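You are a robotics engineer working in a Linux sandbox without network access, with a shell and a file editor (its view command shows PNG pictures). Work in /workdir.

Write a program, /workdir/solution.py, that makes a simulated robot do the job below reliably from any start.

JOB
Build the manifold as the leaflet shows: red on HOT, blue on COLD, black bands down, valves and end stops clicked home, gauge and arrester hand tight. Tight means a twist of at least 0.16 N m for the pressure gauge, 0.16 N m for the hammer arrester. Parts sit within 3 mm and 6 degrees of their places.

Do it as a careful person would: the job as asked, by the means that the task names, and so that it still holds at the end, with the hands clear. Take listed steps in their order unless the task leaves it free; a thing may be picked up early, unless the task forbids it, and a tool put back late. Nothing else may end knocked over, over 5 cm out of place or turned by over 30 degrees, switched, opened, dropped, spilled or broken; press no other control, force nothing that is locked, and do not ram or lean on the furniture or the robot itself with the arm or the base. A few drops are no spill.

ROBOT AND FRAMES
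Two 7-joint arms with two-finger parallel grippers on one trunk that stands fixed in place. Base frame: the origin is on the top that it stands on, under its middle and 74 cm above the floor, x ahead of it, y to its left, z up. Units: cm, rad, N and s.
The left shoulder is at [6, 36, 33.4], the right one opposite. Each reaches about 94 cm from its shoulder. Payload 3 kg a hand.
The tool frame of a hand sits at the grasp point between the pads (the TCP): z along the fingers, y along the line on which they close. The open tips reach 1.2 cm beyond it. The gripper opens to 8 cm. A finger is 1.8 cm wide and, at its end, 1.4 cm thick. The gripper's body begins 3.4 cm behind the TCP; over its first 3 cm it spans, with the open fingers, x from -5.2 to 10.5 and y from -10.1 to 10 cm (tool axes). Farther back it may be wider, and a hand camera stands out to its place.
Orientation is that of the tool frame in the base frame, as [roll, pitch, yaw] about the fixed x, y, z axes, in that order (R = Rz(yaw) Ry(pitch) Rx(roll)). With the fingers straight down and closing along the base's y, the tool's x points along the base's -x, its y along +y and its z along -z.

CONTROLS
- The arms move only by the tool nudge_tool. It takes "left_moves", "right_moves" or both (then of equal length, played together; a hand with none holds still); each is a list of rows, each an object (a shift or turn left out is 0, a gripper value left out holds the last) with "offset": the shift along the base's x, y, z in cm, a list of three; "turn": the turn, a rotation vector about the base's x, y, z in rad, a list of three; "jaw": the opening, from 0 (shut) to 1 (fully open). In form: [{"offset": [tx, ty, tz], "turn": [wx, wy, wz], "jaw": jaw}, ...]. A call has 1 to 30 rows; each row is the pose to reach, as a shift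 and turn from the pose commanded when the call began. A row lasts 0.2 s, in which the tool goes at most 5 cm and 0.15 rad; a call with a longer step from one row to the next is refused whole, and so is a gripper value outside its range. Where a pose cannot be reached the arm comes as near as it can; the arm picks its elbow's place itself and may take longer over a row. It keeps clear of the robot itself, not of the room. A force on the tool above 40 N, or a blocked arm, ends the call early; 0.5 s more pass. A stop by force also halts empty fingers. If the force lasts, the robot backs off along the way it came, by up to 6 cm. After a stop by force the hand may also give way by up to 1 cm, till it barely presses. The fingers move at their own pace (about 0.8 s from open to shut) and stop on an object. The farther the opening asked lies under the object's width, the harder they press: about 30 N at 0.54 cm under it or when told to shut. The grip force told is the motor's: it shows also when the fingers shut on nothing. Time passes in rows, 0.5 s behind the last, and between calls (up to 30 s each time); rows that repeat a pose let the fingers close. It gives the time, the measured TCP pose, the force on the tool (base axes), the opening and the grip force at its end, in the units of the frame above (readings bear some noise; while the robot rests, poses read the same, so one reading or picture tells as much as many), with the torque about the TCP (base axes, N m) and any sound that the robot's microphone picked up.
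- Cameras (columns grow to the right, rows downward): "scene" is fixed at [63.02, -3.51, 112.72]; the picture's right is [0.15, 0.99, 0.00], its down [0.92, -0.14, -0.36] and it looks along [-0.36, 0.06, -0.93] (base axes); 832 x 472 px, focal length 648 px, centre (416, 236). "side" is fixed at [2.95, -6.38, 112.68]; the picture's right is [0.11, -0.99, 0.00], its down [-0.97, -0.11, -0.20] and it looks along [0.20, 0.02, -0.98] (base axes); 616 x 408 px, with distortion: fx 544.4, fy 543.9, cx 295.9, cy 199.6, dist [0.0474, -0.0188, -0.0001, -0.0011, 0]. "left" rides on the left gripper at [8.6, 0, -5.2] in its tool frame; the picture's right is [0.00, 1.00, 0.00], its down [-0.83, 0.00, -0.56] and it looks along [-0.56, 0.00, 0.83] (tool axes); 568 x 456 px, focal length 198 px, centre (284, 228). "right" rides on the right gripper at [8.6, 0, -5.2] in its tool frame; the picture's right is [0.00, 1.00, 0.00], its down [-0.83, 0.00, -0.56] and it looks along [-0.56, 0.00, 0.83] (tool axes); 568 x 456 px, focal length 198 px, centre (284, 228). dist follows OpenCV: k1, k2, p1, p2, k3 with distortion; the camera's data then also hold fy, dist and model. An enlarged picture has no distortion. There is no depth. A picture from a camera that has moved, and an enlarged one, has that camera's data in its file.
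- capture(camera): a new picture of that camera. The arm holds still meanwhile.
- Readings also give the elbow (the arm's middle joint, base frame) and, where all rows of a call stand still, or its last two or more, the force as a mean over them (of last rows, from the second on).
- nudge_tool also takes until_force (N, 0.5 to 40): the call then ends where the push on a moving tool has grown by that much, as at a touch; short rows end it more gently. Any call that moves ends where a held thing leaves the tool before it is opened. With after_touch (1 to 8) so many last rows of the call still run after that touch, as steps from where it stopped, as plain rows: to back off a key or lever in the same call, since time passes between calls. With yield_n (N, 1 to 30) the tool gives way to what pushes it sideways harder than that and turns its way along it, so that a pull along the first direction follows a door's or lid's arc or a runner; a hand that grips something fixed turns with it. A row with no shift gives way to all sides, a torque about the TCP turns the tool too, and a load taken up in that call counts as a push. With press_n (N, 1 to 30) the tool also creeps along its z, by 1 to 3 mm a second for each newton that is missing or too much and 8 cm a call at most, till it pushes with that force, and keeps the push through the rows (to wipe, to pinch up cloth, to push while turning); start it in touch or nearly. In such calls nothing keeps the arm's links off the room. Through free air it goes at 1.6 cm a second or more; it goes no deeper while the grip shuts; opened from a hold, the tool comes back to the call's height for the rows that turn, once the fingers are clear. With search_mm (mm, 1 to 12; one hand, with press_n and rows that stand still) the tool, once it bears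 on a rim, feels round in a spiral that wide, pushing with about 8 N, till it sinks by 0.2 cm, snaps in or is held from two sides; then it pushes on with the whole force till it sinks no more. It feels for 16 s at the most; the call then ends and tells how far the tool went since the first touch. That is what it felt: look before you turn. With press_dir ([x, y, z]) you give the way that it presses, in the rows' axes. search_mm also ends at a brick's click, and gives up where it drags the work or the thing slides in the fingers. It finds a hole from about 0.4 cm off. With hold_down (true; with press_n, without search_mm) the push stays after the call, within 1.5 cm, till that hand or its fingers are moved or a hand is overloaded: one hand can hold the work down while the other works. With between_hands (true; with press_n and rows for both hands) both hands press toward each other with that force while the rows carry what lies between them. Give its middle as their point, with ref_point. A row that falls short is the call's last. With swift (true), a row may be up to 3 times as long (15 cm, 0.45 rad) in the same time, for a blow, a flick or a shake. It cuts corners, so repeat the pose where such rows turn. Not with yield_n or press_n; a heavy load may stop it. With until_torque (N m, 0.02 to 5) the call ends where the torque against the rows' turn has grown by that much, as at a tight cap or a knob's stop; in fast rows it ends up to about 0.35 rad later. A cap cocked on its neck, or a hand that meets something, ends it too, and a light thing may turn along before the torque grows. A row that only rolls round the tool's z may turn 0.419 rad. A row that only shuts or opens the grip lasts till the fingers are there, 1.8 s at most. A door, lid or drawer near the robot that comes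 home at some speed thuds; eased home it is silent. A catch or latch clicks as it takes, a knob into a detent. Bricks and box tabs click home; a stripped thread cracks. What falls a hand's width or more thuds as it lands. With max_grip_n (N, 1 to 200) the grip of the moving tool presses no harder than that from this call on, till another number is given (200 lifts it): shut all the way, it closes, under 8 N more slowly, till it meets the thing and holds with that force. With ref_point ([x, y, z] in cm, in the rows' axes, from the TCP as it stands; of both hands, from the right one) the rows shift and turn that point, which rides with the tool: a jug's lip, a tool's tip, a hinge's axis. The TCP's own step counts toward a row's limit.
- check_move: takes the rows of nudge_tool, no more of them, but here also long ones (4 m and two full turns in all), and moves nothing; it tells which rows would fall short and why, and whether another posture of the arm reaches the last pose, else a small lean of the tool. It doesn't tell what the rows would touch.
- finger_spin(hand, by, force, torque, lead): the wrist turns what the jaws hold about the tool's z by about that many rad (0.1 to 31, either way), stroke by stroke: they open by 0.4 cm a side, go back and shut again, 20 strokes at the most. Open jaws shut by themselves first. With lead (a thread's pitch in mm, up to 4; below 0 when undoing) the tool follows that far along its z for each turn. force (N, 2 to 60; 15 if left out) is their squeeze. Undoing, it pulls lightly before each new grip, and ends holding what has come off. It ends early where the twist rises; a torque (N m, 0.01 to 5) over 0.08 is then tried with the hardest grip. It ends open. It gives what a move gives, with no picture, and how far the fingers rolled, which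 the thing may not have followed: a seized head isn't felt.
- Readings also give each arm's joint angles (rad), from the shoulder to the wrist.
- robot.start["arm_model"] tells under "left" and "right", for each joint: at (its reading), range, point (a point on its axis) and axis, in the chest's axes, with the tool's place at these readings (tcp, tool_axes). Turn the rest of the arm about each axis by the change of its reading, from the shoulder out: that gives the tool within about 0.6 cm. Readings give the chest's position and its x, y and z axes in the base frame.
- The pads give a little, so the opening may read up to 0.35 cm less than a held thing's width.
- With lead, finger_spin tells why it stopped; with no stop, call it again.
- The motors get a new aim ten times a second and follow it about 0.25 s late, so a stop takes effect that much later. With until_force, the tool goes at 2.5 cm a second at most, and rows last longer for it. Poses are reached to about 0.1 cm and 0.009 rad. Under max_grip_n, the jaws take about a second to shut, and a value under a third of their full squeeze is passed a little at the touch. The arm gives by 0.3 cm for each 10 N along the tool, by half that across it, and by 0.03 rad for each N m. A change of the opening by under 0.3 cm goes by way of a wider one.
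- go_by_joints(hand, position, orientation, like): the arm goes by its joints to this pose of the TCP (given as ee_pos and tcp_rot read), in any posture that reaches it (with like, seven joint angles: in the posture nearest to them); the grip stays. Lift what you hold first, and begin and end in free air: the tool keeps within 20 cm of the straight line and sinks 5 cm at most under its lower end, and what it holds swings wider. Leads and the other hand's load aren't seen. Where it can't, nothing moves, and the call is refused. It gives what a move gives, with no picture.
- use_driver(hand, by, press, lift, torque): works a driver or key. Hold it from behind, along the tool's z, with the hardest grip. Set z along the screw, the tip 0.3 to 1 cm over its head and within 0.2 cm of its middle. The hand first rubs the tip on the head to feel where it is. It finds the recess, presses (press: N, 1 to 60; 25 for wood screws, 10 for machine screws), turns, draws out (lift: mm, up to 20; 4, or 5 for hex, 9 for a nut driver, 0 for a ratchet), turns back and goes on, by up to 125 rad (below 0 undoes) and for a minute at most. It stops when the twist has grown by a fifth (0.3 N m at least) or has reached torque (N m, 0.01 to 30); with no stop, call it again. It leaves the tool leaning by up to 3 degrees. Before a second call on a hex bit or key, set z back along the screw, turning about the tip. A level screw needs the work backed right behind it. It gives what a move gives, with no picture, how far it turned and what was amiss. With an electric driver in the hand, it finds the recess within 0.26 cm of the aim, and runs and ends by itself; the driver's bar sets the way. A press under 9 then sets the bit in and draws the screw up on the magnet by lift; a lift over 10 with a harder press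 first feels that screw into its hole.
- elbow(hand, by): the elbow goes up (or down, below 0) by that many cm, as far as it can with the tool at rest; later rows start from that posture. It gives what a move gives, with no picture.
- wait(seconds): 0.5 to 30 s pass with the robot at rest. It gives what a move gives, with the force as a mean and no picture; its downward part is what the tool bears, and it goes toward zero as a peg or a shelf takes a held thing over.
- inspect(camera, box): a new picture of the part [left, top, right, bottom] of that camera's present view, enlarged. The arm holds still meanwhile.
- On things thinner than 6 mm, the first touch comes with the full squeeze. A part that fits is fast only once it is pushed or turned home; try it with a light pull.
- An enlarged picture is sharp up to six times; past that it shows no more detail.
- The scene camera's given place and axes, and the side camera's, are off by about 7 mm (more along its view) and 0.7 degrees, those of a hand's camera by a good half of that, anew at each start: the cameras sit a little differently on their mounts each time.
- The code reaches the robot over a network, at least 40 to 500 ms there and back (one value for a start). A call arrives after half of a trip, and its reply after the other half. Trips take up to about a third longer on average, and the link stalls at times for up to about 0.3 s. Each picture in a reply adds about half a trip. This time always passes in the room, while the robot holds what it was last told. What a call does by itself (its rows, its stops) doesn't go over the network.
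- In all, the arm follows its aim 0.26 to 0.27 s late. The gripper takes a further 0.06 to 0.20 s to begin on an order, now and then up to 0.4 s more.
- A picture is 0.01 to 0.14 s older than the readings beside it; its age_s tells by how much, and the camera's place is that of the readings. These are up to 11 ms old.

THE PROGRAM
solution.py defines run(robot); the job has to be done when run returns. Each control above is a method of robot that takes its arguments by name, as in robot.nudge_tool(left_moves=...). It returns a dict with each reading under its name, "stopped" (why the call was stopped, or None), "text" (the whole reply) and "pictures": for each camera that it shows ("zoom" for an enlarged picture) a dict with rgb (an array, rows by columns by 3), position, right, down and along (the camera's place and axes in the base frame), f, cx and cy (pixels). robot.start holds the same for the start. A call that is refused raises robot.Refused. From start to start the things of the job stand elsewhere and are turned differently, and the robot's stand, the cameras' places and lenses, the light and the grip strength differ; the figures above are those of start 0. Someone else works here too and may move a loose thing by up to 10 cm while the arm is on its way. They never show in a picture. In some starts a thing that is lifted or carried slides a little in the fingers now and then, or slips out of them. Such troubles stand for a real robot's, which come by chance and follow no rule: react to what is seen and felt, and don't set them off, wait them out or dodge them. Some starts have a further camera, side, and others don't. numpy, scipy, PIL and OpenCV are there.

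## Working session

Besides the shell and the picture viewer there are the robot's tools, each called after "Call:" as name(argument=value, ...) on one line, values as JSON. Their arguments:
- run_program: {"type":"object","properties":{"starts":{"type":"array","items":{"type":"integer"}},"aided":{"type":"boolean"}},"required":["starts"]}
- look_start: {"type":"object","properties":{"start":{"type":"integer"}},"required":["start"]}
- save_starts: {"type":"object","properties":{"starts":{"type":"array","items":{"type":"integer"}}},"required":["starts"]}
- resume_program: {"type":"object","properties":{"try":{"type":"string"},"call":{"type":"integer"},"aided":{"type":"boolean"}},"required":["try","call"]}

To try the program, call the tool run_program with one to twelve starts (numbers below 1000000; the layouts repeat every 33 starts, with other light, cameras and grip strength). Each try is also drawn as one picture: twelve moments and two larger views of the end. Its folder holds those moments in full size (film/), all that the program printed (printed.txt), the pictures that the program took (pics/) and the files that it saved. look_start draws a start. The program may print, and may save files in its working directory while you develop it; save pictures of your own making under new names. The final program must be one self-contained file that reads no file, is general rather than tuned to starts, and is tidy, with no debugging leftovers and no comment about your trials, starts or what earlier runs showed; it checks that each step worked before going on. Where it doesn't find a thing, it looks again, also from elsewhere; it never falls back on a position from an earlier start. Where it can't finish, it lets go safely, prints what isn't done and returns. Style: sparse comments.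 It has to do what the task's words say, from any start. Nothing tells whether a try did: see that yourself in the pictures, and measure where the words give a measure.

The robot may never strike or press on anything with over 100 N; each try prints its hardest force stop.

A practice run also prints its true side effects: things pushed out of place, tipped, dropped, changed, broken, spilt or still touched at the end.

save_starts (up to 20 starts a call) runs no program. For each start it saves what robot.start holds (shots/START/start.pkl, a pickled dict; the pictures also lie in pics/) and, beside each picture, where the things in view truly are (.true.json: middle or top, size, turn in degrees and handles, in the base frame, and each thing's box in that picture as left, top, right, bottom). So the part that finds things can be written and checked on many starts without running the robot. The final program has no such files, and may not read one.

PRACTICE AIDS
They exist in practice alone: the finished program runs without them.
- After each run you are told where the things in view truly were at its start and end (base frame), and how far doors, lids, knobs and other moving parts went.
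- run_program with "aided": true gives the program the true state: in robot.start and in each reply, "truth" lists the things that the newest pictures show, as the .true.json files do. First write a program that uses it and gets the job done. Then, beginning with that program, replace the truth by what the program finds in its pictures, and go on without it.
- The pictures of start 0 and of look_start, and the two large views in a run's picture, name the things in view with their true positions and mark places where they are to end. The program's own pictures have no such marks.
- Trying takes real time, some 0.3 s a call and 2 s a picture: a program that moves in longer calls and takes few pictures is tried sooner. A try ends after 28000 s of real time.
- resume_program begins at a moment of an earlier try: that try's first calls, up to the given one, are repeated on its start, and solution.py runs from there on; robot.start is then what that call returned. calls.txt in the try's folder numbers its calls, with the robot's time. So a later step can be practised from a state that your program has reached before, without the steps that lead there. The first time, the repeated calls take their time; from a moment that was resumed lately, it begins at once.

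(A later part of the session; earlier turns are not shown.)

```bash
cd /workdir; sed -n 284,334p src/g_job.py; cat src/e_arm.py
```

```text
            if seat.fast and not home and len(seats) > 1:
                self.inspect([seat])
            else:
                seat.part, seat.fast = fit, seat.fast and home

    # -------- handling

    def seatings(self, seat):
        bench = self.seat_bench(seat)
        return {arm: seat_costs(arm, seat.goal, bench) for arm in self.arms}

    def options(self, parts, seatings, benches):
        """Grasps of these parts by either arm, the cheapest first; awkward ones only once the plain ones are used up."""
        def ranked(part, arm, plain):
            by_the_ends = () if plain else end_grasps(arm, part, benches[part])
            for grasp in merge(grasps(arm, part, benches[part], seatings[arm], plain), by_the_ends, key=lambda grasp: grasp.cost):
                failed = [other for other in self.tried if other.arm is arm and np.linalg.norm(other.part.middle - part.middle) < 1.0]
                if not any(np.linalg.norm(other.p - grasp.p) < 0.8 * other.scope and np.linalg.norm(other.R - grasp.R) < 0.3 * other.scope
                           for other in failed):
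                    yield replace(grasp, cost=grasp.cost + sum(other.scope for other in failed) + 0.3 * (arm is not self.arm))

        def both(plain):
            return [ranked(part, arm, plain) for part in parts for arm in self.arms]

        for grasp in merge(*both(True), key=lambda grasp: grasp.cost):
            if grasp.cost > 7:
                break
            yield grasp
        yield from merge(*both(True), *both(False), key=lambda grasp: grasp.cost)

    def choose(self, parts, seat):
        for grasp in islice(self.options(parts, self.seatings(seat), {part: self.bench([part]) for part in parts}), 80):
            self.use(grasp.arm)
            if abs(self.arm.width - grasp.opening) > 0.4:
                self.arm.jaws(grasp.opening)
            if self.way(self.arm, grasp.p, grasp.R, -STANDOFF * grasp.R[:, 2]):
                return grasp
            self.tried.append(replace(grasp, scope=0.5))
        return None

    def take_hold(self, grasp, force=FULL):
        """Looks, goes in along the fingers, looks once more and grips."""
        arm, part = grasp.arm, grasp.part
        hold, half = part.within(grasp.p, grasp.R), part.shape.length / 2 + 1.5
        self.tried.append(grasp)
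        self.go(grasp.p - STANDOFF * grasp.R[:, 2], grasp.R, grasp.opening)
        views = [arm.look(part.middle, half)]
        p, R = self.confirm(part, views).tool_for(hold)
        arm.move(p - 0.8 * STANDOFF * R[:, 2], R, rest=1)
        if arm.move(p - 0.7 * R[:, 2], R, pace=0.5, rest=2, until_force=4) and arm.move(p, R, pace=0.2, rest=2, until_force=4):
            arm.home_in(p, R, 0.1)
# ---------------------------------------------------------------- the arms


FOOT = [2.6, 3.3, 4.3, 6, 9, 11, 14], [8.27, 10.18, 10.25, 9.88, 9.82, 8.37, 8.29]
TRUNK = [radius * heading(np.arange(16) * np.pi / 8) + [-1.5, 0, height] for radius, height in ((3, 120), (7, 12))]
STANDOFF, BERTHS, SLIDE = 8.0, (17, 22, 27), 2.2
GENTLE, FULL = 13, 200  # a part in its thread chatters in a hard grip
WRIST = np.array([[r * np.cos(a), y, r * np.sin(a)] for y, r in zip(range(-12, 13, 3), [4, 5] + [5.6] * 5 + [5, 4]) for a in np.arange(12) * np.pi / 6])


class Setback(Exception):
    """Something went wrong that a new look at that place and a new try may mend."""

    def __init__(self, what, place=None):
        super().__init__(what)
        self.place = place


class Stuck(Exception):
    """The job cannot be finished."""


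class Arm:
    def __init__(self, robot, name):
        self.robot, self.name, self.camera = robot, name, Camera()
        self.shoulder = np.add(robot.start["chest position"], robot.start["arm_model"][name]["point"][1])
        self.side, self.neighbour = np.sign(self.shoulder[1]), self.shoulder * [1, -1, 1]
        self.rest = self.shoulder + [39, 14 * self.side, 11]
        self.held, self.heard, self.zero, self.bumps = None, "", np.zeros(3), []
        self.read(robot.start)

    def read(self, reply):
        self.p = np.array(reply[f"{self.name}_ee_pos"], float)
        self.R = Rot.from_euler("xyz", reply[f"{self.name}_tcp_rot"]).as_matrix()
        self.force = np.array(reply.get(f"{self.name}_mean force", reply[f"{self.name}_contact_force"]), float)
        self.moment = np.array(reply[f"{self.name}_moment"], float)
        self.width, self.stopped = reply[f"{self.name}_width"], str(reply.get("stopped") or "")
        self.joints = np.array(reply[f"{self.name}_joint angles"])
        self.heard += str(reply.get("heard", ""))

    def rows(self, poses):
        rows, last = [], np.zeros(3)
        for p, R in poses:
            short = rotvec(R @ self.R.T)
            last = min(short, short - 2 * np.pi * unit(short), key=lambda way: np.linalg.norm(way - last))
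            rows.append({"offset": (p - self.p).tolist(), "turn": last.tolist()})
        return rows

    def move(self, p=None, R=None, pace=4.0, rest=0, opening=None, **options):
        """One straight leg, reckoned from the measured pose; tells whether it ran to its end."""
        p, R = self.p if p is None else p, self.R if R is None else R
        shift, roll = p - self.p, rotvec(R @ self.R.T)
        count = int(max(np.linalg.norm(shift) / pace, np.linalg.norm(roll) / 0.14)) + 1
        if count + rest > 30:
            return (self.move(self.p + shift / 2, turn(roll / 2) @ self.R, pace, 0, opening, **options)
                    and self.move(p, R, pace, rest, opening, **options))
        shares = np.minimum(np.arange(1, count + rest + 1) / count, 1)
        rows = self.rows((self.p + share * shift, turn(share * roll) @ self.R) for share in shares)
        if opening is not None:
            rows = [dict(row, jaw=float(np.clip(opening / 8, 0, 1))) for row in rows]
        self.read(self.robot.nudge_tool(**{f"{self.name}_moves": rows}, **options))
        if self.held and (self.width < breadth(self.held) - 0.6 or "left the tool" in self.stopped):
            lost, self.held = self.load, None
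            raise Setback(f"the {lost.shape.name} slipped out of the fingers", lost.middle)
        return not self.stopped

    def home_in(self, p, R, tolerance=0.04):
        for _ in range(6):
            there = np.linalg.norm(self.p - p) < tolerance and np.linalg.norm(rotvec(R @ self.R.T)) < tolerance / 5
            if there or np.linalg.norm(self.force) > 6:
                break
            self.move(p, R, pace=1.0, rest=2)

    def lower(self, p, R, above, below):
        """Goes down with care, squares up that far above the pose and goes on to below it; tells whether it met nothing."""
        self.zero = self.force
        if self.move(p + UP * above, R, pace=0.5, until_force=3):
            self.home_in(p + UP * above, R)
            self.zero = self.force
            self.move(p - UP * below, R, pace=0.15, rest=2, until_force=3)
        return not self.stopped

    def press(self, force, p=None, R=None, rest=4, **options):
        self.move(p, R, rest=rest, press_n=force, press_dir=[0, 0, -1], **options)

    def unload(self):
        for _ in range(8):
            push = self.force - self.zero
            if np.linalg.norm(push) < 1.2:
                break
            self.move(self.p + np.clip(push * [0.015, 0.015, 0.025], -0.4, 0.4), rest=2)

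    def is_caught(self, travel=0.34):
        """Whether the held part withstands a light pull within that much travel."""
        self.unload()
        rise = 0.0
        while rise < travel - 0.01 and (self.zero - self.force)[2] < 5:
            self.move(self.p + UP * 0.17, rest=2)
            rise += 0.17
        pull = (self.zero - self.force)[2]
        self.move(self.p - UP * rise, rest=2)
        return pull >= 5

    def jaws(self, opening):
        self.move(opening=opening, rest=2)

    def squeeze(self, force):
        self.move(opening=0, rest=2, max_grip_n=force)

    @property
    def load(self):
        """The held part, in the base frame."""
        return self.held.carried(self.p, self.R)

    @property
    def contortion(self):
        return max(abs(self.joints[2]), abs(self.joints[4]) / 2)

    def unwind(self):
        """Back to the elbow-up posture, with the tool where it is."""
        like = [-self.side * bearing(self.p - self.shoulder), 0, 0, 2.1, 0, 1.1, 0]
        try:
            self.read(self.robot.go_by_joints(hand=self.name, position=self.p.tolist(), orientation=Rot.from_matrix(self.R).as_euler("xyz").tolist(), like=like))
        except self.robot.Refused as refusal:
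            print(f"The {self.name} arm keeps its posture: {refusal}")

    def can_follow(self, poses):
        return f"{self.name} hand would fall short" not in self.robot.check_move(**{f"{self.name}_moves": self.rows(poses)})

    def look(self, point=None, half=None):
        """A picture from the hand; with a point, enlarged to that far around it."""
        eye, axes = self.camera.place(self.p, self.R)
        if point is None:
            picture = self.robot.capture(camera=self.name)["pictures"][self.name]
        else:
            whole = self.robot.start["pictures"][self.name]
            size, local = np.array(whole["rgb"].shape[1::-1]), (point - eye) @ axes
            reach = size / size[1] * np.clip(1.15 * half * whole["f"] / local[2], size[1] / 12, size[1] / 2 - 1)
            centre = np.clip(size / 2 + whole["f"] * local[:2] / local[2], reach, size - reach)
            corners = np.r_[centre - reach, centre + reach].astype(int).tolist()
            picture = self.robot.inspect(camera=self.name, box=corners)["pictures"]["zoom"]
        return View(self.camera, self.p, self.R, self.width, picture)

    def wrist(self, p, R):
        """Where the wrist joint lies, and the way from it to the hand's axis."""
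        along = R[..., 2]
        out = unit((p - 20.7 * along - self.shoulder) * [1, 1, 0])
        out = unit(out - (out * along).sum(-1, keepdims=True) * along)
        return p - 20.7 * along - 8.8 * out, out

    def posture(self, p, R):
        """The wrist's distance from the shoulder, the hand's roll from the middle of its range, and the arm's bearing."""
        centre, out = self.wrist(p, R)
        roll = np.arctan2(-(out * R[..., 1]).sum(-1), -(out * R[..., 0]).sum(-1))
        return np.linalg.norm(centre - self.shoulder, axis=-1), wrap(roll + self.side * np.pi / 4), bearing(centre - self.shoulder)

    def wrist_room(self, bench, p, R):
        centre, out = self.wrist(p, R)
        return bench.room(WRIST, centre, frame(R[:, :, 2], out), wide=True)

    def margin(self, points, p, R):
        """For each tool pose, how far points that ride with the tool stay from the zones kept free round the arms' feet."""
        offset = p - np.where(p[:, 1:2] * self.side > 0, self.shoulder, self.neighbour) * [1, 0.983, 0]
        margins, near = np.full(len(p), 9.0), np.linalg.norm(offset[:, :2], axis=1) < 28
        x, y, z = np.moveaxis(ride(points, offset[near], R[near]), -1, 0)
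        margins[near] = (np.hypot(x, y) - np.interp(z, *FOOT)).min(1)
        return margins

    def strain(self, p, R):
        """Zero in an easy posture, infinite out of reach."""
        distance, roll, towards = self.posture(p, R)
        centre, out = self.wrist(p, R)
        dip = (np.arccos(np.minimum((distance ** 2 + 475) / (78.6 * distance), 1)) + 0.21
               - np.arcsin((centre[..., 2] - self.shoulder[2]) / distance))
        bend = np.cos(dip) * (heading(towards) * out).sum(-1) - np.sin(dip) * out[..., 2]
        nearest = np.minimum(distance, np.linalg.norm(centre - STANDOFF * R[..., 2] - self.shoulder, axis=-1) + 0.5)
        apart = np.minimum(*(np.linalg.norm((p - back * R[..., 2] - self.neighbour)[..., :2], axis=-1) for back in (20.7, 20.7 + STANDOFF)))
        limits = [(np.abs(roll), 2.1, 2.7), (-nearest, -25.5, -22), (distance, 62, 71), (-self.side * p[..., 1], 0, 24), (-bend, 0.1, 0.5),
                  (-apart, -29, -21.5)]
        return 0.1 * np.abs(roll) + sum(np.where(value < most, 2 * ramp(value, easy, most), np.inf) for value, easy, most in limits)

    def outside(self, p, R, radius, start=None):
        """The point, pushed away from the arm's own foot till it is that far off and the elbow does not shut on the way there."""
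        steps = p + np.outer(np.arange(0, 30, 0.5), unit((p - self.shoulder) * [1, 1, 0]))
        shares = np.linspace(0.25, 1, 4)[:, None]
        passed = steps[None] if start is None else start + shares[..., None] * (steps - start)
        easy = (self.posture(passed, R)[0] > 21.5 + 0.8 * shares).all(0)
        return steps[np.argmax(easy & (np.linalg.norm((steps - self.shoulder)[:, :2], axis=1) >= radius))]

    def routes(self, p, R, bench):
        """Legs up, across as low as is safe, and down, ever farther round the arm's own foot; the wrist rolls the way that it can."""
        ends = (self.p, self.R), (p, R)
        (_, roll0, bearing0), (_, roll1, bearing1) = (self.posture(*end) for end in ends)
        yaw, expected = bearing(self.R[:, 1]) - np.pi / 2, roll1 - roll0 + wrap(bearing1 - bearing0)
        half_turn = (expected + wrap(bearing(R[:, 1]) - bearing(self.R[:, 1]) - expected)) / 2
        halfway = tool(yaw + half_turn, np.arcsin((self.R[2, 0] + R[2, 0]) / 2))
        points = np.concatenate([hand_points(self.width), *self.held.hulls()]) if self.held else hand_points(0.0, 4.0, 8.0)

        def rooms(passed, wide=False):
            return bench.room(points, *passed, wide), self.wrist_room(bench, *passed)

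        def clear_above(low, high):
            return all(room.min() > min(room[0], 0) - 0.05 for room in rooms(along([low, high])))

        def clear_across(passed):
            load = bench.room(np.concatenate(self.held.hulls()), *passed, wide=True).min() if self.held else np.inf
            return min(np.min(rooms(passed, True)), load - SLIDE) > 1.5 and self.margin(points, *passed).min() > 0.3 and not self.bumped(*passed)

        for berth in BERTHS:
            for height in np.arange(8.0, 44.0, 2.0):
                up, over = ((self.outside(np.r_[q[:2], max(q[2], height)], Q, berth, q), Q) for q, Q in ends)
                nearest = min(np.linalg.norm((q - self.shoulder)[:2]) for q, _ in (up, over))
                middle = self.outside((up[0] + over[0]) / 2, halfway, min(nearest + 8, 30))
                legs = [up, (middle, halfway), over]
                if clear_across(along(legs)) and clear_above(ends[0], up) and clear_above(ends[1], over):
                    break
            if abs(half_turn) < 0.7 and np.linalg.norm(middle - (up[0] + over[0]) / 2) < 1:
                del legs[1]
            lands = clear_above(ends[1], over) and not self.bumped(*along([over, ends[1]]))
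            if lands and (berth == BERTHS[0] or clear_above(ends[0], up)):
                yield berth, legs + [(p, R)]
            if nearest > BERTHS[-1]:
                return

    def bumped(self, p, R):
        """Whether any of these poses is like one at which the arm has met something."""
        return any(((np.linalg.norm(p - q, axis=1) < 2) & (np.linalg.norm(R - Q, axis=(1, 2)) < 0.4)).any() for q, Q in self.bumps)

    def follow(self, legs, opening=None):
        for p, R in legs:
            last = p is legs[-1][0]
            if last or np.linalg.norm(p - self.p) > 0.6 or np.linalg.norm(rotvec(R @ self.R.T)) > 0.03:
                if not self.move(p, R, rest=2 * last, opening=opening if last else None):
                    self.bumps.append((self.p, self.R))
                    raise Setback(f"the {self.name} arm was stopped on its way: {self.stopped}", self.p)
        if np.linalg.norm(p - self.p) > 1.0 or np.linalg.norm(rotvec(R @ self.R.T)) > 0.08:
            raise Setback(f"the {self.name} arm fell short")


def along(poses):
    """Places and axes on the straight legs between the poses."""
    passed = [(a + t * (b - a), turn(t * rotvec(B @ A.T)) @ A) for (a, A), (b, B) in zip(poses, poses[1:]) for t in np.linspace(0, 1, 20)]
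    return [np.array(column) for column in zip(*passed)]


@cache
def hand_skin():
    """Points over the gripper with its fingers shut, and the side on which each moves as they open."""
    rows = []
    for k, corners in enumerate(hand_boxes(0.0)):
        low, high = corners.min(0), corners.max(0)
        step = 0.7 if k < 4 else 1.5 if k < 8 else 2.5
        grid = np.array(every(*(np.linspace(a, b, int((b - a) / step) + 2) for a, b in zip(low, high)))).T
        grid = grid[(np.isclose(grid, low) | np.isclose(grid, high)).any(1)]
        rows.append(np.c_[grid, np.full(len(grid), np.sign(high[1] + low[1]) * (k < 4))])
    return np.concatenate(rows)


def hand_points(*widths):
    skin = hand_skin()
    return np.concatenate([skin[skin[:, 3] == 0, :3]] + [(skin[:, :3] + np.outer(skin[:, 3], [0, w / 2, 0]))[skin[:, 3] != 0] for w in widths])


def ride(points, p, R):
    return np.float32(points) @ np.float32(R).transpose(0, 2, 1) + np.float32(p)[:, None]


class Bench:
    """How high things stand over each place of the table."""
    LOW, CELL, SIZE = np.array([-20, -76]), 0.25, (480, 608)

    def __init__(self, hulls):
        self.bare = np.zeros(self.SIZE, np.float32)
        for hull in sorted(hulls, key=lambda hull: hull[:, 2].max()):
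            corners = np.rint(((hull[:, :2] - self.LOW) / self.CELL - 0.5) * 8)[:, ::-1]
            cv2.fillConvexPoly(self.bare, cv2.convexHull(corners.astype(np.int32)), float(hull[:, 2].max()), shift=3)
        self.tight, self.wide = self.grown(0.3), self.grown(1.3)

    def grown(self, margin):
        return cv2.dilate(self.bare, np.uint8(ring(0, margin + 0.06, self.CELL) > 0))

    def height(self, image, points):
        cells = ((points[..., :2] - np.float32(self.LOW)) / self.CELL).astype(int)
        return image[cells[..., 0].clip(0, image.shape[0] - 1), cells[..., 1].clip(0, image.shape[1] - 1)]

    def room(self, points, p, R, wide=False):
        """For each tool pose, the least gap under points that ride with the tool."""
        world = ride(points, p, R)
        return (world[..., 2] - self.height(self.wide if wide else self.tight, world)).min(1)
```

```bash
cd /workdir; cat dev/x_drop.py; cat dev/hook.py; cat mk.sh
```

```text
_pick = Job.pick
def _dpick(self, grasp):
    if 'rg' not in _S:
        _S['rg'] = np.random.default_rng(int(abs(self.arms[0].camera.error.sum()) * 1e6)); _S['seen'] = {}
    _S['cheap'] = False
    _pick(self, grasp)
    rg, shape, arm = _S['rg'], grasp.part.shape, self.arm
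    done = sum(seat.fast for seat in self.seats)
    if done in _S['seen'] or not grasp.part.upright or done not in (3, 6, 15, 18) or grasp.part.p[1] < self.board.p[1] - 31:
        return
    _S['seen'][done] = 1
    arm.move(arm.p + UP * rg.uniform(2, 5), rest=1)
    lean = np.arcsin(arm.R[2, 0])
    arm.move(R=arm.R @ turn([0, 0.5 if lean < 0.35 else -0.5, 0]), rest=1)
    lost, arm.held = arm.load, None
    arm.move(arm.p + UP * 4, pace=1.5, opening=arm.width + 2.5)
    _S['cheap'] = rg.random() < 0.6
    log('TOPPLE', _d(lost), 'cheap', _S['cheap'])
    raise Setback(f"test topple of the {shape.name}", lost.middle)
Job.pick = _dpick
_choose = Job.choose
def _dchoose(self, parts, seat):
    lying = [p for p in parts if not p.upright]
    if _S.get('cheap') and lying:
        for arm in sorted(self.arms, key=lambda a: -a.side * lying[0].p[1]):
            for grasp in islice(end_grasps(arm, lying[0], self.bench(lying[:1])), int(_S['rg'].choice([0, 0, 40])), 60):
                self.use(arm); arm.jaws(grasp.opening)
                if self.way(arm, grasp.p, grasp.R, -STANDOFF * grasp.R[:, 2]):
                    log('ENDWISE', _f(lying[0].within(grasp.p, grasp.R).middle))
                    return grasp
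    return _choose(self, parts, seat)
Job.choose = _dchoose


# ---- dev hooks
import time as _t, pickle as _pk, traceback as _tb
np.set_printoptions(precision=2, suppress=True, linewidth=200)
_S = dict(clock=0, t0=_t.time(), views=[], job=None, n=0)
def _f(v): return ','.join('%.2f' % x for x in np.ravel(v))
def _yl(R): return 'y%.2f l%.2f' % (wrap(bearing(R[:, 1]) - np.pi / 2), np.arcsin(R[2, 0]))
import builtins as _b
def log(*a):
    with open('log.txt', 'a') as f: _b.print('[%d %.0f]' % (_S['n'], _S['clock']), *a, file=f)
def print(*a): log('PRINT', *a); _b.print(*[str(x)[:200] if 'Traceback' not in str(x) else x for x in a])
def _wrap(cls, name, before=None, after=None):
    f = getattr(cls, name)
    def g(self, *a, **k):
        if before: before(self, *a, **k)
        r = f(self, *a, **k)
        if after: after(self, r, *a, **k)
        return r
    setattr(cls, name, g)
def _read(self, r, reply):
    _S['clock'] = reply['clock']
    if self.stopped and 'as was asked' not in self.stopped and 'force on the tool changed' not in self.stopped: log('  stopped:', self.stopped[:150])
    if reply.get('heard') and reply['heard'] != 'snap': log('  heard', reply['heard'])
    for k in reply:
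        if 'short' in k or 'reach' in k: log('  ', k[:20], str(reply[k])[:160], _f(self.joints), _f(self.p), _yl(self.R), 'roll %.2f' % self.posture(self.p, self.R)[1])
_wrap(Arm, 'read', after=_read)
_wrap(Arm, 'follow', after=lambda s, r, legs, opening=None: (abs(s.joints[2]) > .8 or abs(s.joints[4]) > 1.5 ) and log('  joints', s.name, _f(s.joints), _f(s.p), _yl(s.R), 'roll %.2f' % s.posture(s.p, s.R)[1]))
_wrap(Arm, 'can_follow', after=lambda s, r, poses: r or log('  cannot follow', s.name, _f(poses[-1][0]), _yl(poses[-1][1]), 'roll %.2f' % s.posture(*poses[-1])[1], _S['why'], _f(s.joints)))
def _look(self, v, point=None, half=None):
    _S['views'].append(dict(hand=self.name, p=v.p, R=v.R, width=self.width, jpg=cv2.imencode('.jpg', v.rgb, [1, 97])[1], f=v.f, cx=v.centre[0], cy=v.centre[1], n=_S['n'], point=point, half=half, notes=[]))
    v.k = len(_S['views']) - 1
_wrap(Arm, 'look', after=_look)
def _pp(p): return (p.shape.name, p.p, p.R, p.colour, p.match)
def _d(p): return '%s%s(%s%s m%.2f)' % ({None: '', RED: 'r', BLUE: 'b'}[p.colour], p.shape.name[:3], _f(p.p), '' if p.R[2, 2] > .9995 else ' ax ' + _f(p.R[:, 2]), p.match)
def _search(self, r, views, centre, radius):
    log('search', _f(centre), radius, 'views', views[0].k if views else None, len(views), [sum(p.shape is s for p in self.loose) for s in SHAPES],
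        *[_d(p) for p in self.loose if np.linalg.norm((p.middle - centre)[:2]) < radius and (radius < 30 or p.match < .55 or not p.upright)], 'missing', [s.name for s in self.missing()])
_wrap(Job, 'search', after=_search)
_wrap(Job, 'find_jig', after=lambda s, r: log('board', _f(s.board.p), '%.4f' % s.board.yaw, *[_f(a.camera.error * [1, 1, 1, 100, 100, 100]) for a in s.arms]))
_wrap(Job, 'take_hold', before=lambda s, g, *a: log('GRASP', g.arm.name, _d(g.part), _yl(g.R), 'cost %.1f open %.1f' % (g.cost, g.opening)),
      after=lambda s, r, g, *a: log('  held', _d(s.arm.held), 'w', s.arm.width))
def _confirm(self, r, part, views):
    _S['views'][views[-1].k]['notes'].append(('confirm', _pp(r)))
    if _S.get('v', 1) > 1 or r.match < .6 or np.linalg.norm(r.middle - part.middle) > .2: log('  confirm v%d' % views[-1].k, _f(r.middle - part.middle), 'm%.2f' % r.match)
_wrap(Job, 'confirm', after=_confirm)
def _ch(self, r):
    a = self.arm; _S['views'][-1]['notes'].append(('hold', _pp(a.held.carried(a.p, a.R)), _pp(_S['h'].carried(a.p, a.R))))
    log('  hold v%d' % (len(_S['views']) - 1), r, 'd', _f(a.held.p - _S['h'].p), _f(np.degrees(rotvec(a.held.R @ _S['h'].R.T))), 'm%.2f' % a.held.match, _yl(a.R))
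_wrap(Job, 'check_hold', before=lambda s: _S.update(h=s.arm.held), after=_ch)
def _foot(s, seat): return _f(s.arm.held.carried(s.arm.p, s.arm.R).p - seat.goal.p)
_wrap(Job, 'insert', after=lambda s, r, seat, *a: log('  insert', seat.name, r, _foot(s, seat)))
_wrap(Arm, 'lower', after=lambda s, r, *a: r or log('  touch', _f(s.load.p if s.held else s.p), 'F', _f(s.force - s.zero)))
_wrap(Arm, 'is_caught', before=lambda s, *a: _S.update(z=_f(s.load.p) + ' F ' + _f(s.force - s.zero)), after=lambda s, r, *a: log('  caught', r, _S['z'], _f(_S['F'][-2])))
_wrap(Arm, 'unload', before=lambda s: _S.update(u=_f(s.force - s.zero)))
_S['F'] = []
_wrap(Job, 'set_down', before=lambda s, seat, *a: log('set_down', len(a)), after=lambda s, r, seat, *a: log('  put', _d(s.loose[-1]), _yl(s.arm.R)))
_wrap(Job, 'press_home', after=lambda s, r, seat: (r and 'snap' in s.arm.heard) or log('  press_home', r, _S['u'], _foot(s, seat)))
_wrap(Job, 'tighten', before=lambda s, f: log('  spun', _f(s.arm.p)), after=lambda s, r, f: log('  tight', r, _f(s.arm.p), _f(_S['M'][-12:])))
_S['M'] = []
_wrap(Arm, 'move', before=lambda s, *a, **k: 'search_mm' in k and log('  SEARCH', _f(s.load.p), _f(s.force)), after=lambda s, r, *a, **k: (_S['M'].append(s.moment[2]), _S['F'].append(s.force - s.zero)))
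def _insp(self, r, seats):
    for s in seats:
        if s.part: _S['views'][-1]['notes'].append(('seat', _pp(s.part)))
        log('inspect v%d' % (len(_S['views']) - 1), s.name, s.fast, s.part and ('d ' + _f(s.part.middle - s.goal.middle) + ' r ' + _f(np.degrees(rotvec(s.part.R @ s.goal.R.T))) + ' m%.2f' % s.part.match),
            *['| T %s y%d t%d' % (_f(np.array(t['centre']) - s.goal.middle - .5 * s.goal.R[:, 0] * (s.goal.shape is VALVE)), t['yaw'], t['tilt']) for t in _S.get('truth', []) if 'centre' in t and np.linalg.norm(t['centre'] - s.goal.middle) < 1.5])
_wrap(Job, 'inspect', after=_insp)
_wrap(Job, 'track', before=lambda s, *a: _S.update(g=s.seats[2].goal), after=lambda s, r, *a: np.linalg.norm(s.seats[2].goal.p - _S['g'].p) > .04 and log('  track', _f(s.seats[2].goal.p - _S['g'].p), '%.4f' % (bearing(-s.seats[2].goal.R[:, 0]) - s.board.yaw)))
_wrap(Arm, 'unwind', before=lambda s: log('  unwind', s.name, _f(s.joints)), after=lambda s, r: log('   ->', _f(s.joints)))
_wrap(Job, 'bring_out', before=lambda s, seat: _S.setdefault('first', [_pp(p) for p in s.loose]))
_wrap(Job, '__init__', after=lambda s, r, robot: _S.update(job=s))
class _Count:
    def __init__(s, r): s.r = r; s.start = r.start; s.Refused = r.Refused
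    def __getattr__(s, k):
        def g(**kw):
            _S['n'] += 1
            o = getattr(s.r, k)(**kw)
            if o.get('truth'): _S['truth'] = o['truth']
            if k == 'check_move': _S['why'] = [str(v)[:110] for k, v in o.items() if 'short' in k]
            return o
        return g
_run = run
def run(robot):
    try: _run(_Count(robot))
    except Exception: print(_tb.format_exc())
    j = _S['job']
    _pk.dump(dict(views=_S['views'], cams={a.name: (a.camera.error, a.camera.wood) for a in j.arms}, board=j.board and (j.board.p, j.board.yaw), fixed=j.fixed, loose=[_pp(p) for p in j.loose], first=_S.get('first')), open('views.pkl', 'wb'))
    log('end')
#!/bin/sh
cd /workdir; cat src/[a-y]_*.py dev/hook.py "$@" > solution.py; python3 -c "import solution" 
```

```bash
cd /workdir; for s in 340 354; do echo == $s; cut -c1-260 runs/051_start$s/log.txt | grep -v "joints\|unwind\|->" | awk '/TOPPLE/{f=1} f' | head -50; done
```

```text
== 340
[318 702] TOPPLE rval(29.28,26.60,7.29 ax 0.22,-0.42,0.88 m0.89) cheap True
[318 702] PRINT valve 2 on HOT: test topple of the valve
[334 716] search 29.92,25.33,2.00 14 views 40 3 [0, 0, 5, 6, 6] rval(34.03,25.01,2.74 ax -0.11,-0.99,-0.13 m0.69) bval(23.99,31.97,0.90 m0.84) bval(24.02,24.96,0.90 m0.85) bval(31.51,31.99,0.90 m0.87) missing []
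[336 720] GRASP left rval(23.96,38.96,0.90 m0.79) y-0.26 l0.75 cost 4.1 open 3.7
[347 737]   held rval(-3.83,0.00,4.10 ax 0.68,0.00,-0.74 m0.87) w 2.43
[354 745]   track 0.03,0.05,0.00 -0.0014
[355 745]   hold v46 True d -0.13,0.01,0.07 0.31,-1.21,-0.33 m0.80 y-0.27 l0.75
[363 757]   touch 37.34,-1.46,9.52 F -0.74,0.12,0.06
[380 778]   insert valve 2 on HOT True 0.08,0.02,0.12
[383 782] GRASP left rval(34.03,25.01,2.74 ax -0.11,-0.99,-0.13 m0.69) y-1.68 l0.25 cost 21.4 open 3.7
[388 788]   confirm v47 0.01,0.13,0.21 m0.89
[394 798]   held rval(0.88,0.00,1.34 ax -0.99,0.00,-0.16 m0.82) w 2.7
[395 800]   insert valve 3 on HOT None -3.41,33.60,-1.79
[395 800] set_down 0
[399 804]   stopped: stopped in row 7 (left hand): the held thing left the tool; the commanded pose is now the measured one
[399 804] PRINT valve 3 on HOT: the valve slipped out of the fingers
[413 819] search 54.07,33.84,2.00 14 views 49 3 [0, 0, 3, 6, 6] missing ['valve 3 on HOT']
[473 890] search 32.51,-1.48,0.00 60 views 52 12 [0, 0, 4, 6, 6] rval(32.68,28.22,2.55 ax 0.28,-0.95,-0.11 m0.68) missing []
[478 902] GRASP left rval(32.68,28.22,2.55 ax 0.28,-0.95,-0.11 m0.68) y-1.28 l0.45 cost 21.1 open 3.7
[489 917]   held rval(1.03,0.00,1.07 ax -0.94,-0.00,-0.34 m0.79) w 2.83
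[490 918]   insert valve 3 on HOT None -4.75,36.79,-2.06
[490 918] set_down 0
[496 925]   hold v66 True d 0.00,-0.00,-0.01 -0.01,-1.25,0.03 m0.80 y-1.31 l0.35
[501 932]   touch 55.74,38.91,1.60 F -0.41,1.39,1.88
[504 936]   put rval(55.67,38.94,1.42 ax 0.26,-0.97,0.00 m0.79) y-1.31 l0.36
[506 939] GRASP left rval(55.67,38.94,1.42 ax 0.26,-0.97,0.00 m0.79) y-1.31 l0.10 cost 19.4 open 3.7
[517 952]   held rval(0.84,0.00,0.21 ax -0.99,-0.00,-0.12 m0.76) w 2.8
[518 954]   insert valve 3 on HOT None 18.44,47.14,-2.97
[518 954] set_down 0
[524 958]   hold v69 True d -0.02,-0.00,0.02 -0.00,-0.13,0.00 m0.61 y-1.05 l0.13
[532 969]   touch 56.96,38.61,1.56 F 0.08,0.34,0.60
[534 972]   put rval(56.95,38.65,1.42 ax 0.50,-0.87,0.00 m0.76) y-1.05 l0.12
[536 975] GRASP left rval(56.95,38.65,1.42 ax 0.50,-0.87,0.00 m0.76) y-1.05 l0.10 cost 19.3 open 3.7
[539 976]   confirm v70 -0.17,-0.12,0.12 m0.75
[543 983]   confirm v71 -0.11,-0.20,0.01 m0.69
[545 986]   held rval(0.96,0.00,0.18 ax -0.99,0.00,-0.11 m0.69) w 2.78
[546 987]   insert valve 3 on HOT None 19.55,46.94,-2.91
[546 987] set_down 0
[552 992]   hold v72 True d -0.02,-0.01,0.01 -0.00,-0.69,0.00 m0.60 y-1.05 l0.12
[554 995]   touch 56.90,38.62,1.57 F 0.00,-0.30,1.60
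[558 1001]   put rval(56.95,38.65,1.42 ax 0.50,-0.87,0.00 m0.69) y-1.05 l0.13
[559 1001] GRASP left rval(56.95,38.65,1.42 ax 0.50,-0.87,0.00 m0.69) y-1.05 l0.10 cost 19.3 open 3.7
[562 1004]   confirm v73 -0.20,-0.07,0.10 m0.72
[566 1010]   confirm v74 -0.16,-0.14,-0.01 m0.67
[568 1014]   held rval(0.91,0.00,0.20 ax -0.99,0.00,-0.12 m0.67) w 2.76
[569 1015]   insert valve 3 on HOT None 19.48,46.94,-2.96
[569 1015] set_down 0
[575 1020]   hold v75 True d -0.02,-0.00,0.00 -0.00,-0.55,0.00 m0.56 y-1.05 l0.12
[583 1031]   touch 56.89,38.57,1.53 F 0.13,0.01,0.70
[585 1034]   put rval(56.95,38.65,1.42 ax 0.50,-0.87,0.00 m0.67) y-1.05 l0.12
== 354
[559 1140] TOPPLE rval(32.87,28.45,8.10 ax -0.30,-0.36,0.88 m0.97) cheap True
[559 1140] PRINT valve 2 on HOT: test topple of the valve
[574 1159] search 31.97,27.38,2.00 14 views 75 3 [0, 0, 5, 6, 6] rval(33.60,26.85,2.76 ax -0.43,-0.89,-0.13 m0.80) bval(23.95,25.00,0.90 m0.84) bval(23.99,32.02,0.90 m0.91) bval(31.48,32.00,0.90 m0.85) missing []
[576 1164] GRASP left rval(23.98,39.00,0.90 m0.80) y-0.26 l0.75 cost 4.0 open 3.7
[587 1180]   stopped: stopped in row 1 (left hand): the force on the tool passed its limit at 40 N (the readings are from after the stop); the commanded pose is now the mea
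[587 1180]   held rval(-3.75,0.00,4.19 ax 0.67,-0.00,-0.74 m0.90) w 2.28
[588 1183]   stopped: stopped in row 5 (left hand): the held thing left the tool; the commanded pose is now the measured one
[588 1183] PRINT valve 2 on HOT: the valve slipped out of the fingers
[603 1201] search 23.90,38.93,2.00 14 views 80 3 [0, 0, 5, 6, 6] bval(31.50,31.92,0.90 m0.75) bval(23.98,31.97,0.90 m0.75) rval(23.99,38.73,0.90 m0.80) missing []
[605 1205] GRASP left rval(23.99,38.73,0.90 m0.80) y-0.35 l0.75 cost 4.0 open 3.7
[617 1226]   held rval(-3.75,0.00,4.20 ax 0.67,-0.00,-0.74 m0.89) w 2.32
[625 1235]   hold v86 True d -0.07,0.00,0.00 -0.98,-0.82,1.05 m0.83 y-0.34 l0.73
[633 1249]   touch 37.36,-1.31,9.66 F -1.20,0.25,1.53
[634 1251]   SEARCH 37.35,-1.31,9.65 -1.22,-0.77,1.28
[635 1256]   stopped: stopped in row 11 (left hand): it sank and bears again, or is held from two sides; the commanded pose is now the measured one
[647 1273]   insert valve 2 on HOT True -0.02,0.04,0.01
[651 1279] GRASP left rval(33.60,26.85,2.76 ax -0.43,-0.89,-0.13 m0.80) y-2.02 l0.25 cost 26.0 open 6.1
[657 1287]   confirm v87 0.07,0.05,0.21 m0.91
[663 1299]   held rval(0.82,0.00,0.36 ax -0.99,-0.00,-0.15 m0.85) w 2.85
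[664 1301]   insert valve 3 on HOT None -2.52,34.60,-2.00
[664 1301] set_down 0
[670 1309]   hold v89 True d 0.02,0.01,-0.20 -0.00,-0.71,0.01 m0.40 y-1.05 l0.15
[678 1323]   touch 57.01,38.54,1.82 F -0.95,-1.60,1.87
[681 1328]   put rval(57.03,38.59,1.42 ax 0.50,-0.87,-0.00 m0.85) y-1.05 l0.16
[687 1338] GRASP left rval(57.03,38.59,1.42 ax 0.50,-0.87,-0.00 m0.85) y-1.05 l0.10 cost 19.3 open 3.7
[691 1343]   confirm v90 -0.04,-0.01,0.08 m0.50
[695 1350]   confirm v91 0.21,-0.48,-0.01 m0.64
[697 1355]   held rval(0.37,0.00,0.04 ax -0.99,-0.00,0.12 m0.64) w 2.87
[698 1356]   insert valve 3 on HOT None 19.94,46.43,-2.99
[698 1356] set_down 0
[704 1362]   hold v92 True d 0.05,0.00,-0.02 0.00,12.18,0.00 m0.69 y-1.05 l-0.11
[712 1376]   touch 57.02,36.48,1.46 F 1.13,-0.68,1.51
[715 1381]   put rval(57.03,36.59,1.42 ax 0.50,-0.87,-0.00 m0.64) y-1.04 l-0.33
[717 1384] GRASP left rval(57.03,36.59,1.42 ax 0.50,-0.87,-0.00 m0.64) y-1.05 l0.10 cost 19.3 open 3.7
[722 1388]   confirm v93 0.16,-0.11,0.04 m0.47
[725 1394] PRINT valve 3 on HOT: the valve is not where it was
[741 1415] search 58.53,33.99,2.00 14 views 95 3 [0, 0, 4, 6, 6] rval(57.70,36.14,1.80 ax 0.42,-0.90,-0.12 m0.77) missing []
[743 1419] GRASP left rval(57.70,36.14,1.80 ax 0.42,-0.90,-0.12 m0.77) y-1.13 l0.25 cost 20.3 open 3.7
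[754 1436]   held rval(0.80,-0.00,0.35 ax -0.99,0.00,-0.16 m0.73) w 2.86
[755 1437]   insert valve 3 on HOT None 20.39,44.57,-2.92
[755 1437] set_down 0
[761 1443]   hold v100 True d -0.02,0.00,0.00 -0.00,-0.77,0.00 m0.51 y-1.05 l0.16
[765 1450]   touch 57.01,38.58,1.57 F 1.04,-0.06,0.68
[768 1455]   put rval(57.03,38.59,1.42 ax 0.50,-0.87,0.00 m0.73) y-1.05 l0.17
[770 1458] GRASP left rval(57.03,38.59,1.42 ax 0.50,-0.87,0.00 m0.73) y-1.05 l0.10 cost 19.3 open 3.7
[774 1462]   confirm v101 -0.02,-0.19,0.09 m0.78
[779 1470]   confirm v102 0.04,-0.28,-0.04 m0.68
[781 1474]   held rval(0.85,-0.00,0.29 ax -0.99,0.00,-0.12 m0.68) w 2.85
[782 1476]   insert valve 3 on HOT None 19.88,46.76,-3.10
[782 1476] set_down 0
```

```bash
cd /workdir; cat dev/dry.py; cat dev/drop.py; sed -n 1,110p src/c_parts.py
```

```text
exec(open('/workdir/dev/rv.py').read())
class Dry:
    Refused=ValueError
    def __init__(s):
        s.start=dict(FakeRobot.start); s.st=dict(s.start); s.n=0; s.grip=0
    def nudge_tool(s,**k):
        h='left' if 'left_moves' in k else 'right'; r=k[h+'_moves'][-1]; st=s.st=dict(s.st); s.n+=1
        st[h+'_ee_pos']=np.add(st[h+'_ee_pos'],r['offset']); st[h+'_contact_force']=[0,0,0]; st[h+'_joint angles']=[0]*7
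        st[h+'_tcp_rot']=(Rot.from_rotvec(r['turn'])*Rot.from_euler('xyz',st[h+'_tcp_rot'])).as_euler('xyz')
        if 'jaw' in r: st[h+'_width']=r['jaw']*8 or s.grip
        return st
    def check_move(s,**k): return {}
    def finger_spin(s,**k): return dict(s.st,stopped='twist')
Arm.look=lambda *a:None
def _f(v): return ','.join('%.1f'%x for x in np.ravel(v))
class DJ(Job):
    def find_jig(s): return []
    def survey(s,views=()): pass
    def confirm(s,p,v): return p
    def check_hold(s): return True
    def track(s,*a): pass
    def inspect(s,seats): pass
    def tighten(s,f): return True
    def take_hold(s,g,*a):
        s.robot.grip=breadth(g.part.within(g.p,g.R)); p=g.part
        if g.cost>6 or s.loud: print('   %s(%s%s) %s %.1f'%(p.shape.name[:3],_f(p.middle),'' if p.upright else ' ax '+_f(p.R[:,2]),g.arm.name[0],g.cost),yl(g.R),_f(p.within(g.p,g.R).at(GRIPS[p.shape].height)),'mg %.2f'%g.arm.margin(hand_points(g.opening),g.p[None],g.R[None])[0],end='')
        s.loud=s.shown=g.cost>6 or s.loud; s.loud=False
        Job.take_hold(s,g)
    def set_down(s,seat,*a):
        Job.set_down(s,seat,*a); p=s.loose[-1]; print(' -> put',_f(p.middle),'' if p.upright else _f(p.R[:,2]),yl(s.arm.R)); s.loud=True
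    def catch(s,seat): return True
    def insert(s,seat):
        r=Job.insert(s,seat)
        if r and s.shown: print(' -> in',seat.name,yl(s.arm.R))
        return r
def setup(name):
    if name.isdigit():
        c=pickle.load(open(f'/workdir/dev/cal{name}.pkl','rb')); b=Board(c['board'][0]*[1,1,0],0); ps=[grounded(p) for p in parts_of(int(name))]
        fixed=[b.at(MAT)]+[b.at(w) for w in WOODWORK+TRAY]+all_hulls(b.fittings())+find_leaflet(load(int(name))[2],b)
    else:
        d=pickle.load(open(glob.glob(f'/workdir/runs/{name}/views.pkl')[0],'rb')); b=Board(*d['board']); fixed=d['fixed']; ps=[mkpart(t) for t in d.get('first',d['loose'])]
    j=DJ(Dry()); j.board,j.steps,j.fixed,j.loose,j.loud=b,leaflet_steps(b),fixed,[p for p in ps if p.middle[1]>-44],False
    j.ground=Bench([b.at(h) for h in(MAT,*WOODWORK)])
    return j
if sys.argv[0].endswith('dry.py'):
  for name in sys.argv[1:]:
    j=setup(name); t=time.time()
    try: j.build(); r='ok'
    except (Stuck,Setback) as e: r='STUCK %s; left %s'%(e,[_f(p.middle) for p in j.loose][:3])
    print(name,r,'%d calls %.0f s'%(j.robot.n,time.time()-t),flush=True)
import sys; argv=sys.argv; sys.argv=['x']
exec(open('/workdir/dev/dry.py').read())
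import io,contextlib
RUNS=['048_start%d'%s for s in (331,334,335,337,338,339,340,341,345,347,352)]+['047_start%d'%s for s in (89,87,33,36,39,45,47,52,51,61,46,53)]
def case(seed):
    rg=np.random.default_rng(seed); name=RUNS[rg.integers(len(RUNS))]; j=setup(name)
    k=rg.choice([0,1,1,*range(2,8),*range(2,8),9,12,*range(14,20),*range(14,20)]); seats=j.seats
    for s in seats[:k]:
        c=[p for p in j.loose if s.takes(p)]; j.loose.remove(c[rg.integers(len(c))]); s.part,s.fast=s.goal,True
    seat=seats[k]; c=[p for p in j.loose if seat.takes(p)]; part=c[rg.integers(len(c))]
    for p in c: j.loose.remove(p)
    for s in seats[k+1:]:
        if s.takes(part): seat.part,seat.fast=seat.goal,True; seat=s
    bench=j.bench(); sh=part.shape
    def place(xy,ang,mode):
        lv=bench.height(j.ground.bare,xy)
        if mode==0: ax=heading(ang); q=replace(part,p=np.r_[xy[:2],lv+sh.radius]-ax*sh.length/2,R=frame(ax,turn(ax*roll)@UP))
        else: q=replace(part,p=np.r_[xy[:2],lv+sh.length*(mode<0)],R=frame(UP*mode,heading(ang)))
        pts=np.concatenate([q.at(z)+r*heading(np.arange(12)*np.pi/6)@q.R.T for lo,hi,r in sh.stack[:,:3] for z in (lo,(lo+hi)/2,hi)])
        ok=(pts[:,2]+.02>bench.height(bench.bare,pts)).all() and lv<1 and q.middle[1]>j.board.p[1]-40.5 and all(np.linalg.norm((q.middle-a.shoulder)[:2])>11 for a in j.arms)
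        return q if ok else None
    while True:
        mode=rg.choice([0,0,0,1,-1]) if sh in (STOP,VALVE) else 0; roll=rg.uniform(-1.5,1.5)
        ang=rg.integers(4)*np.pi/2+rg.normal(0,.15) if rg.random()<.4 else rg.uniform(0,6.28)
        xy=part.middle+rg.normal(0,3,3); q=place(xy,ang,mode)
        if q: break
    for _ in range(int(rg.exponential(6)/.1) if mode==0 else 0):
        xy=xy+.1*heading(ang+np.pi/2); n=place(xy,ang,mode)
        if not n: break
        q=n
    j.loose.append(q); return name,j,seat,q
if argv[0].endswith('drop.py'):
  for seed in (range(int(argv[1]),int(argv[2])) if len(argv)==3 else map(int,argv[1].split(','))):
    name,j,seat,q=case(seed); t=time.time(); out=io.StringIO(); j.loud=True
    with contextlib.redirect_stdout(out):
        try: j.persist(j.fit,seat); r='ok'
        except (Stuck,Setback) as e: r='STUCK %s'%e
    o=out.getvalue()
    print(seed,name[9:],q.shape.name[:3],_f(q.middle-j.board.p),'ax',_f(q.R[:,2]),r,'puts',o.count('put'),'%.0fs'%(time.time()-t),flush=True)
    if os.environ.get('V'): print(o)
# ---------------------------------------------------------------- the parts


class Shape:
    """A stack of cylinders (from, to, radius, side colour, end colour) along z, measured from the foot."""

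    def __init__(self, name, *stack, sunk=0.0):
        self.name, self.stack, self.sunk = name, np.array(stack, float), sunk
        self.length, self.radius = self.stack[:, 1].max(), self.stack[:, 2].max()

    def cast(self, origins, rays):
        """How far each ray goes till it meets the shape, and the colour there (WOOD where it passes by)."""
        low, high, r, side, end = self.stack.T
        origins, rays = np.broadcast_arrays(origins, rays + 1e-9)
        flat = (rays[:, :2] ** 2).sum(1, keepdims=True)
        nearest = -(rays[:, :2] * origins[:, :2]).sum(1, keepdims=True) / flat
        square = r ** 2 - ((origins[:, :2] + nearest * rays[:, :2]) ** 2).sum(1, keepdims=True)
        half = np.sqrt(np.maximum(square, 0) / flat)
        ends = (np.stack([low, high])[:, None] - origins[:, 2:]) / rays[:, 2:]
        enter = np.maximum(nearest - half, ends.min(0))
        enter[(square < 0) | (enter > np.minimum(nearest + half, ends.max(0)))] = np.inf
        collet = (end == BORE) & ((nearest + half - ends.min(0)) * np.abs(rays[:, 2:]) < 0.24)
        colour = np.where(nearest - half > ends.min(0), side, np.where(collet, WHITE, end))[np.arange(len(rays)), enter.argmin(1)]
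        return enter.min(1), np.where(np.isinf(enter.min(1)), WOOD, colour).astype(int)

    @cached_property
    def looks(self):
        """Seen from each of TILTS: points spread over the shape and around it, their colours, and its area."""
        step, reach = 0.08, np.hypot(self.length / 2, self.radius) + 0.6
        grid = plane((-reach, -self.radius - 0.6), (reach, self.radius + 0.6), step, 20.0)
        points, colours, areas = [], [], []
        for tilt in TILTS:
            R = turn([0, tilt, 0])
            origins = grid.reshape(-1, 3) @ R.T
            depth, colour = self.cast(origins + UP * self.length / 2, -R[:, 2])
            gap, nearest = ndi.distance_transform_edt(np.isinf(depth).reshape(grid.shape[:2]), step, return_indices=True)
            nearest = np.ravel_multi_index(nearest, gap.shape).ravel()
            picks = np.r_[spread(gap == 0, INSIDE), spread((gap > 0.2) & (gap < 0.55), AROUND)]
            points.append(origins[picks] - depth[nearest[picks], None] * R[:, 2])
            colours.append(colour[nearest[picks]])
            areas.append((gap == 0).sum() * step ** 2)
        return np.float32(points), np.array(colours), np.array(areas)

    @cached_property
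    def rims(self):
        """Points along every circle on the shape, and the circles' directions there."""
        circles = {(z, r) for z in self.stack[:, :2].ravel() for low, high, r in self.stack[:, :3] if low <= z <= high}
        spokes = [(z, r, heading(np.linspace(0, 2 * np.pi, int(36 * r), endpoint=False))) for z, r in sorted(circles)]
        return np.concatenate([out * r + UP * z for z, r, out in spokes]), np.cross(UP, np.concatenate([out for _, _, out in spokes]))

    def outline(self, eye):
        """The edges seen from the eye: points, directions across them, and the colours before and behind."""
        points, along = ([a] for a in self.rims)
        for low, high, r in self.stack[:, :3]:
            for side in (-1, 1):
                out = heading(bearing(eye) + side * np.arccos(min(1, r / np.hypot(*eye[:2]))))
                points.append(out * r + np.outer(np.arange(low + 0.1, high, 0.17), UP))
                along.append(np.tile(UP, (len(points[-1]), 1)))
        points, along = np.concatenate(points), np.concatenate(along)
        across = unit(np.cross(points - eye, along))
        (near, before), (far, behind) = (self.cast(eye, points + shift * across - eye) for shift in (-0.002, 0.002))
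        shown = (before != behind) & (np.abs(np.minimum(near, far) - 1) * np.linalg.norm(eye) < 0.4)
        return points[shown], across[shown], before[shown], behind[shown]


def spread(mask, count):
    """Flat indices of so many cells, evenly over the mask."""
    fractions = np.outer(np.arange(60 * count), [0.7548777, 0.5698403]) % 1
    cells = np.ravel_multi_index((fractions * mask.shape).astype(int).T, mask.shape)
    return np.resize(cells[mask.ravel()[cells]], count)


TILTS, INSIDE, AROUND = np.linspace(0, np.pi, 25), 110, 40
THREAD = [(0, 1.1, 0.63, BRASS, BRASS), (1.1, 1.9, 0.93, BRASS, BRASS)]
GAUGE = Shape("gauge", *THREAD, (1.9, 3.35, 0.5, BRASS, BRASS), (3.35, 5.2, 2.47, BLACK, BLACK), (5.2, 5.5, 2.22, BLACK, WHITE),
              sunk=1.9)
ARRESTER = Shape("arrester", *THREAD, (1.9, 2.8, 1.0, COPPER, COPPER), (2.8, 9.05, 1.37, COPPER, COPPER),
                 (9.05, 9.65, 1.11, COPPER, COPPER), (9.65, 9.95, 0.7, COPPER, COPPER), sunk=1.9)
VALVE = Shape("valve", (0, 0.25, 1.2, WHITE, WHITE), (0.25, 2.1, 1.35, BRASS, BRASS), (0.65, 1.52, 1.42, PAINT, PAINT),
              (2.1, 4.1, 1.32, BRASS, BRASS), (4.1, 5.75, 1.12, BRASS, BRASS), (5.75, 5.98, 1.1, WHITE, WHITE),
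              (-0.01, 5.99, 0.66, BORE, BORE))
RISER = Shape("riser", (0, 7.8, 0.45, PAINT, PAINT), (0.13, 7.67, 0.615, PAINT, PAINT), (2.0, 2.48, 0.63, BLACK, BLACK), sunk=1.9)
STOP = Shape("end stop", (0, 0.25, 1.05, WHITE, WHITE), (0.25, 2.3, 1.15, BRASS, BRASS), (2.3, 2.5, 1.05, BRASS, BRASS),
             (-0.01, 1.0, 0.66, BORE, BORE))
THREADED = (GAUGE, ARRESTER)
SHAPES = (*THREADED, VALVE, RISER, STOP)
HANDLE = Shape("handle", (0, 3.0, 0.15, PAINT, PAINT), (0.12, 2.88, 0.29, PAINT, PAINT))
HANDLE_POINTS = np.array(every([2.05, 2.35], np.linspace(-1.35, 1.35, 10), [2.85, 3.1, 3.35])).T


@dataclass(eq=False)
class Part:
    """A shape at its foot p, with axes R: z along it, and for a valve x towards the handle."""
    shape: Shape
    p: np.ndarray
    R: np.ndarray
    colour: int = None
    match: float = 0.0

    def at(self, height):
        return self.p + self.R[:, 2] * height

    @property
    def middle(self):
        return self.at(self.shape.length / 2)

    @property
    def top(self):
        return self.at(self.shape.length)
```

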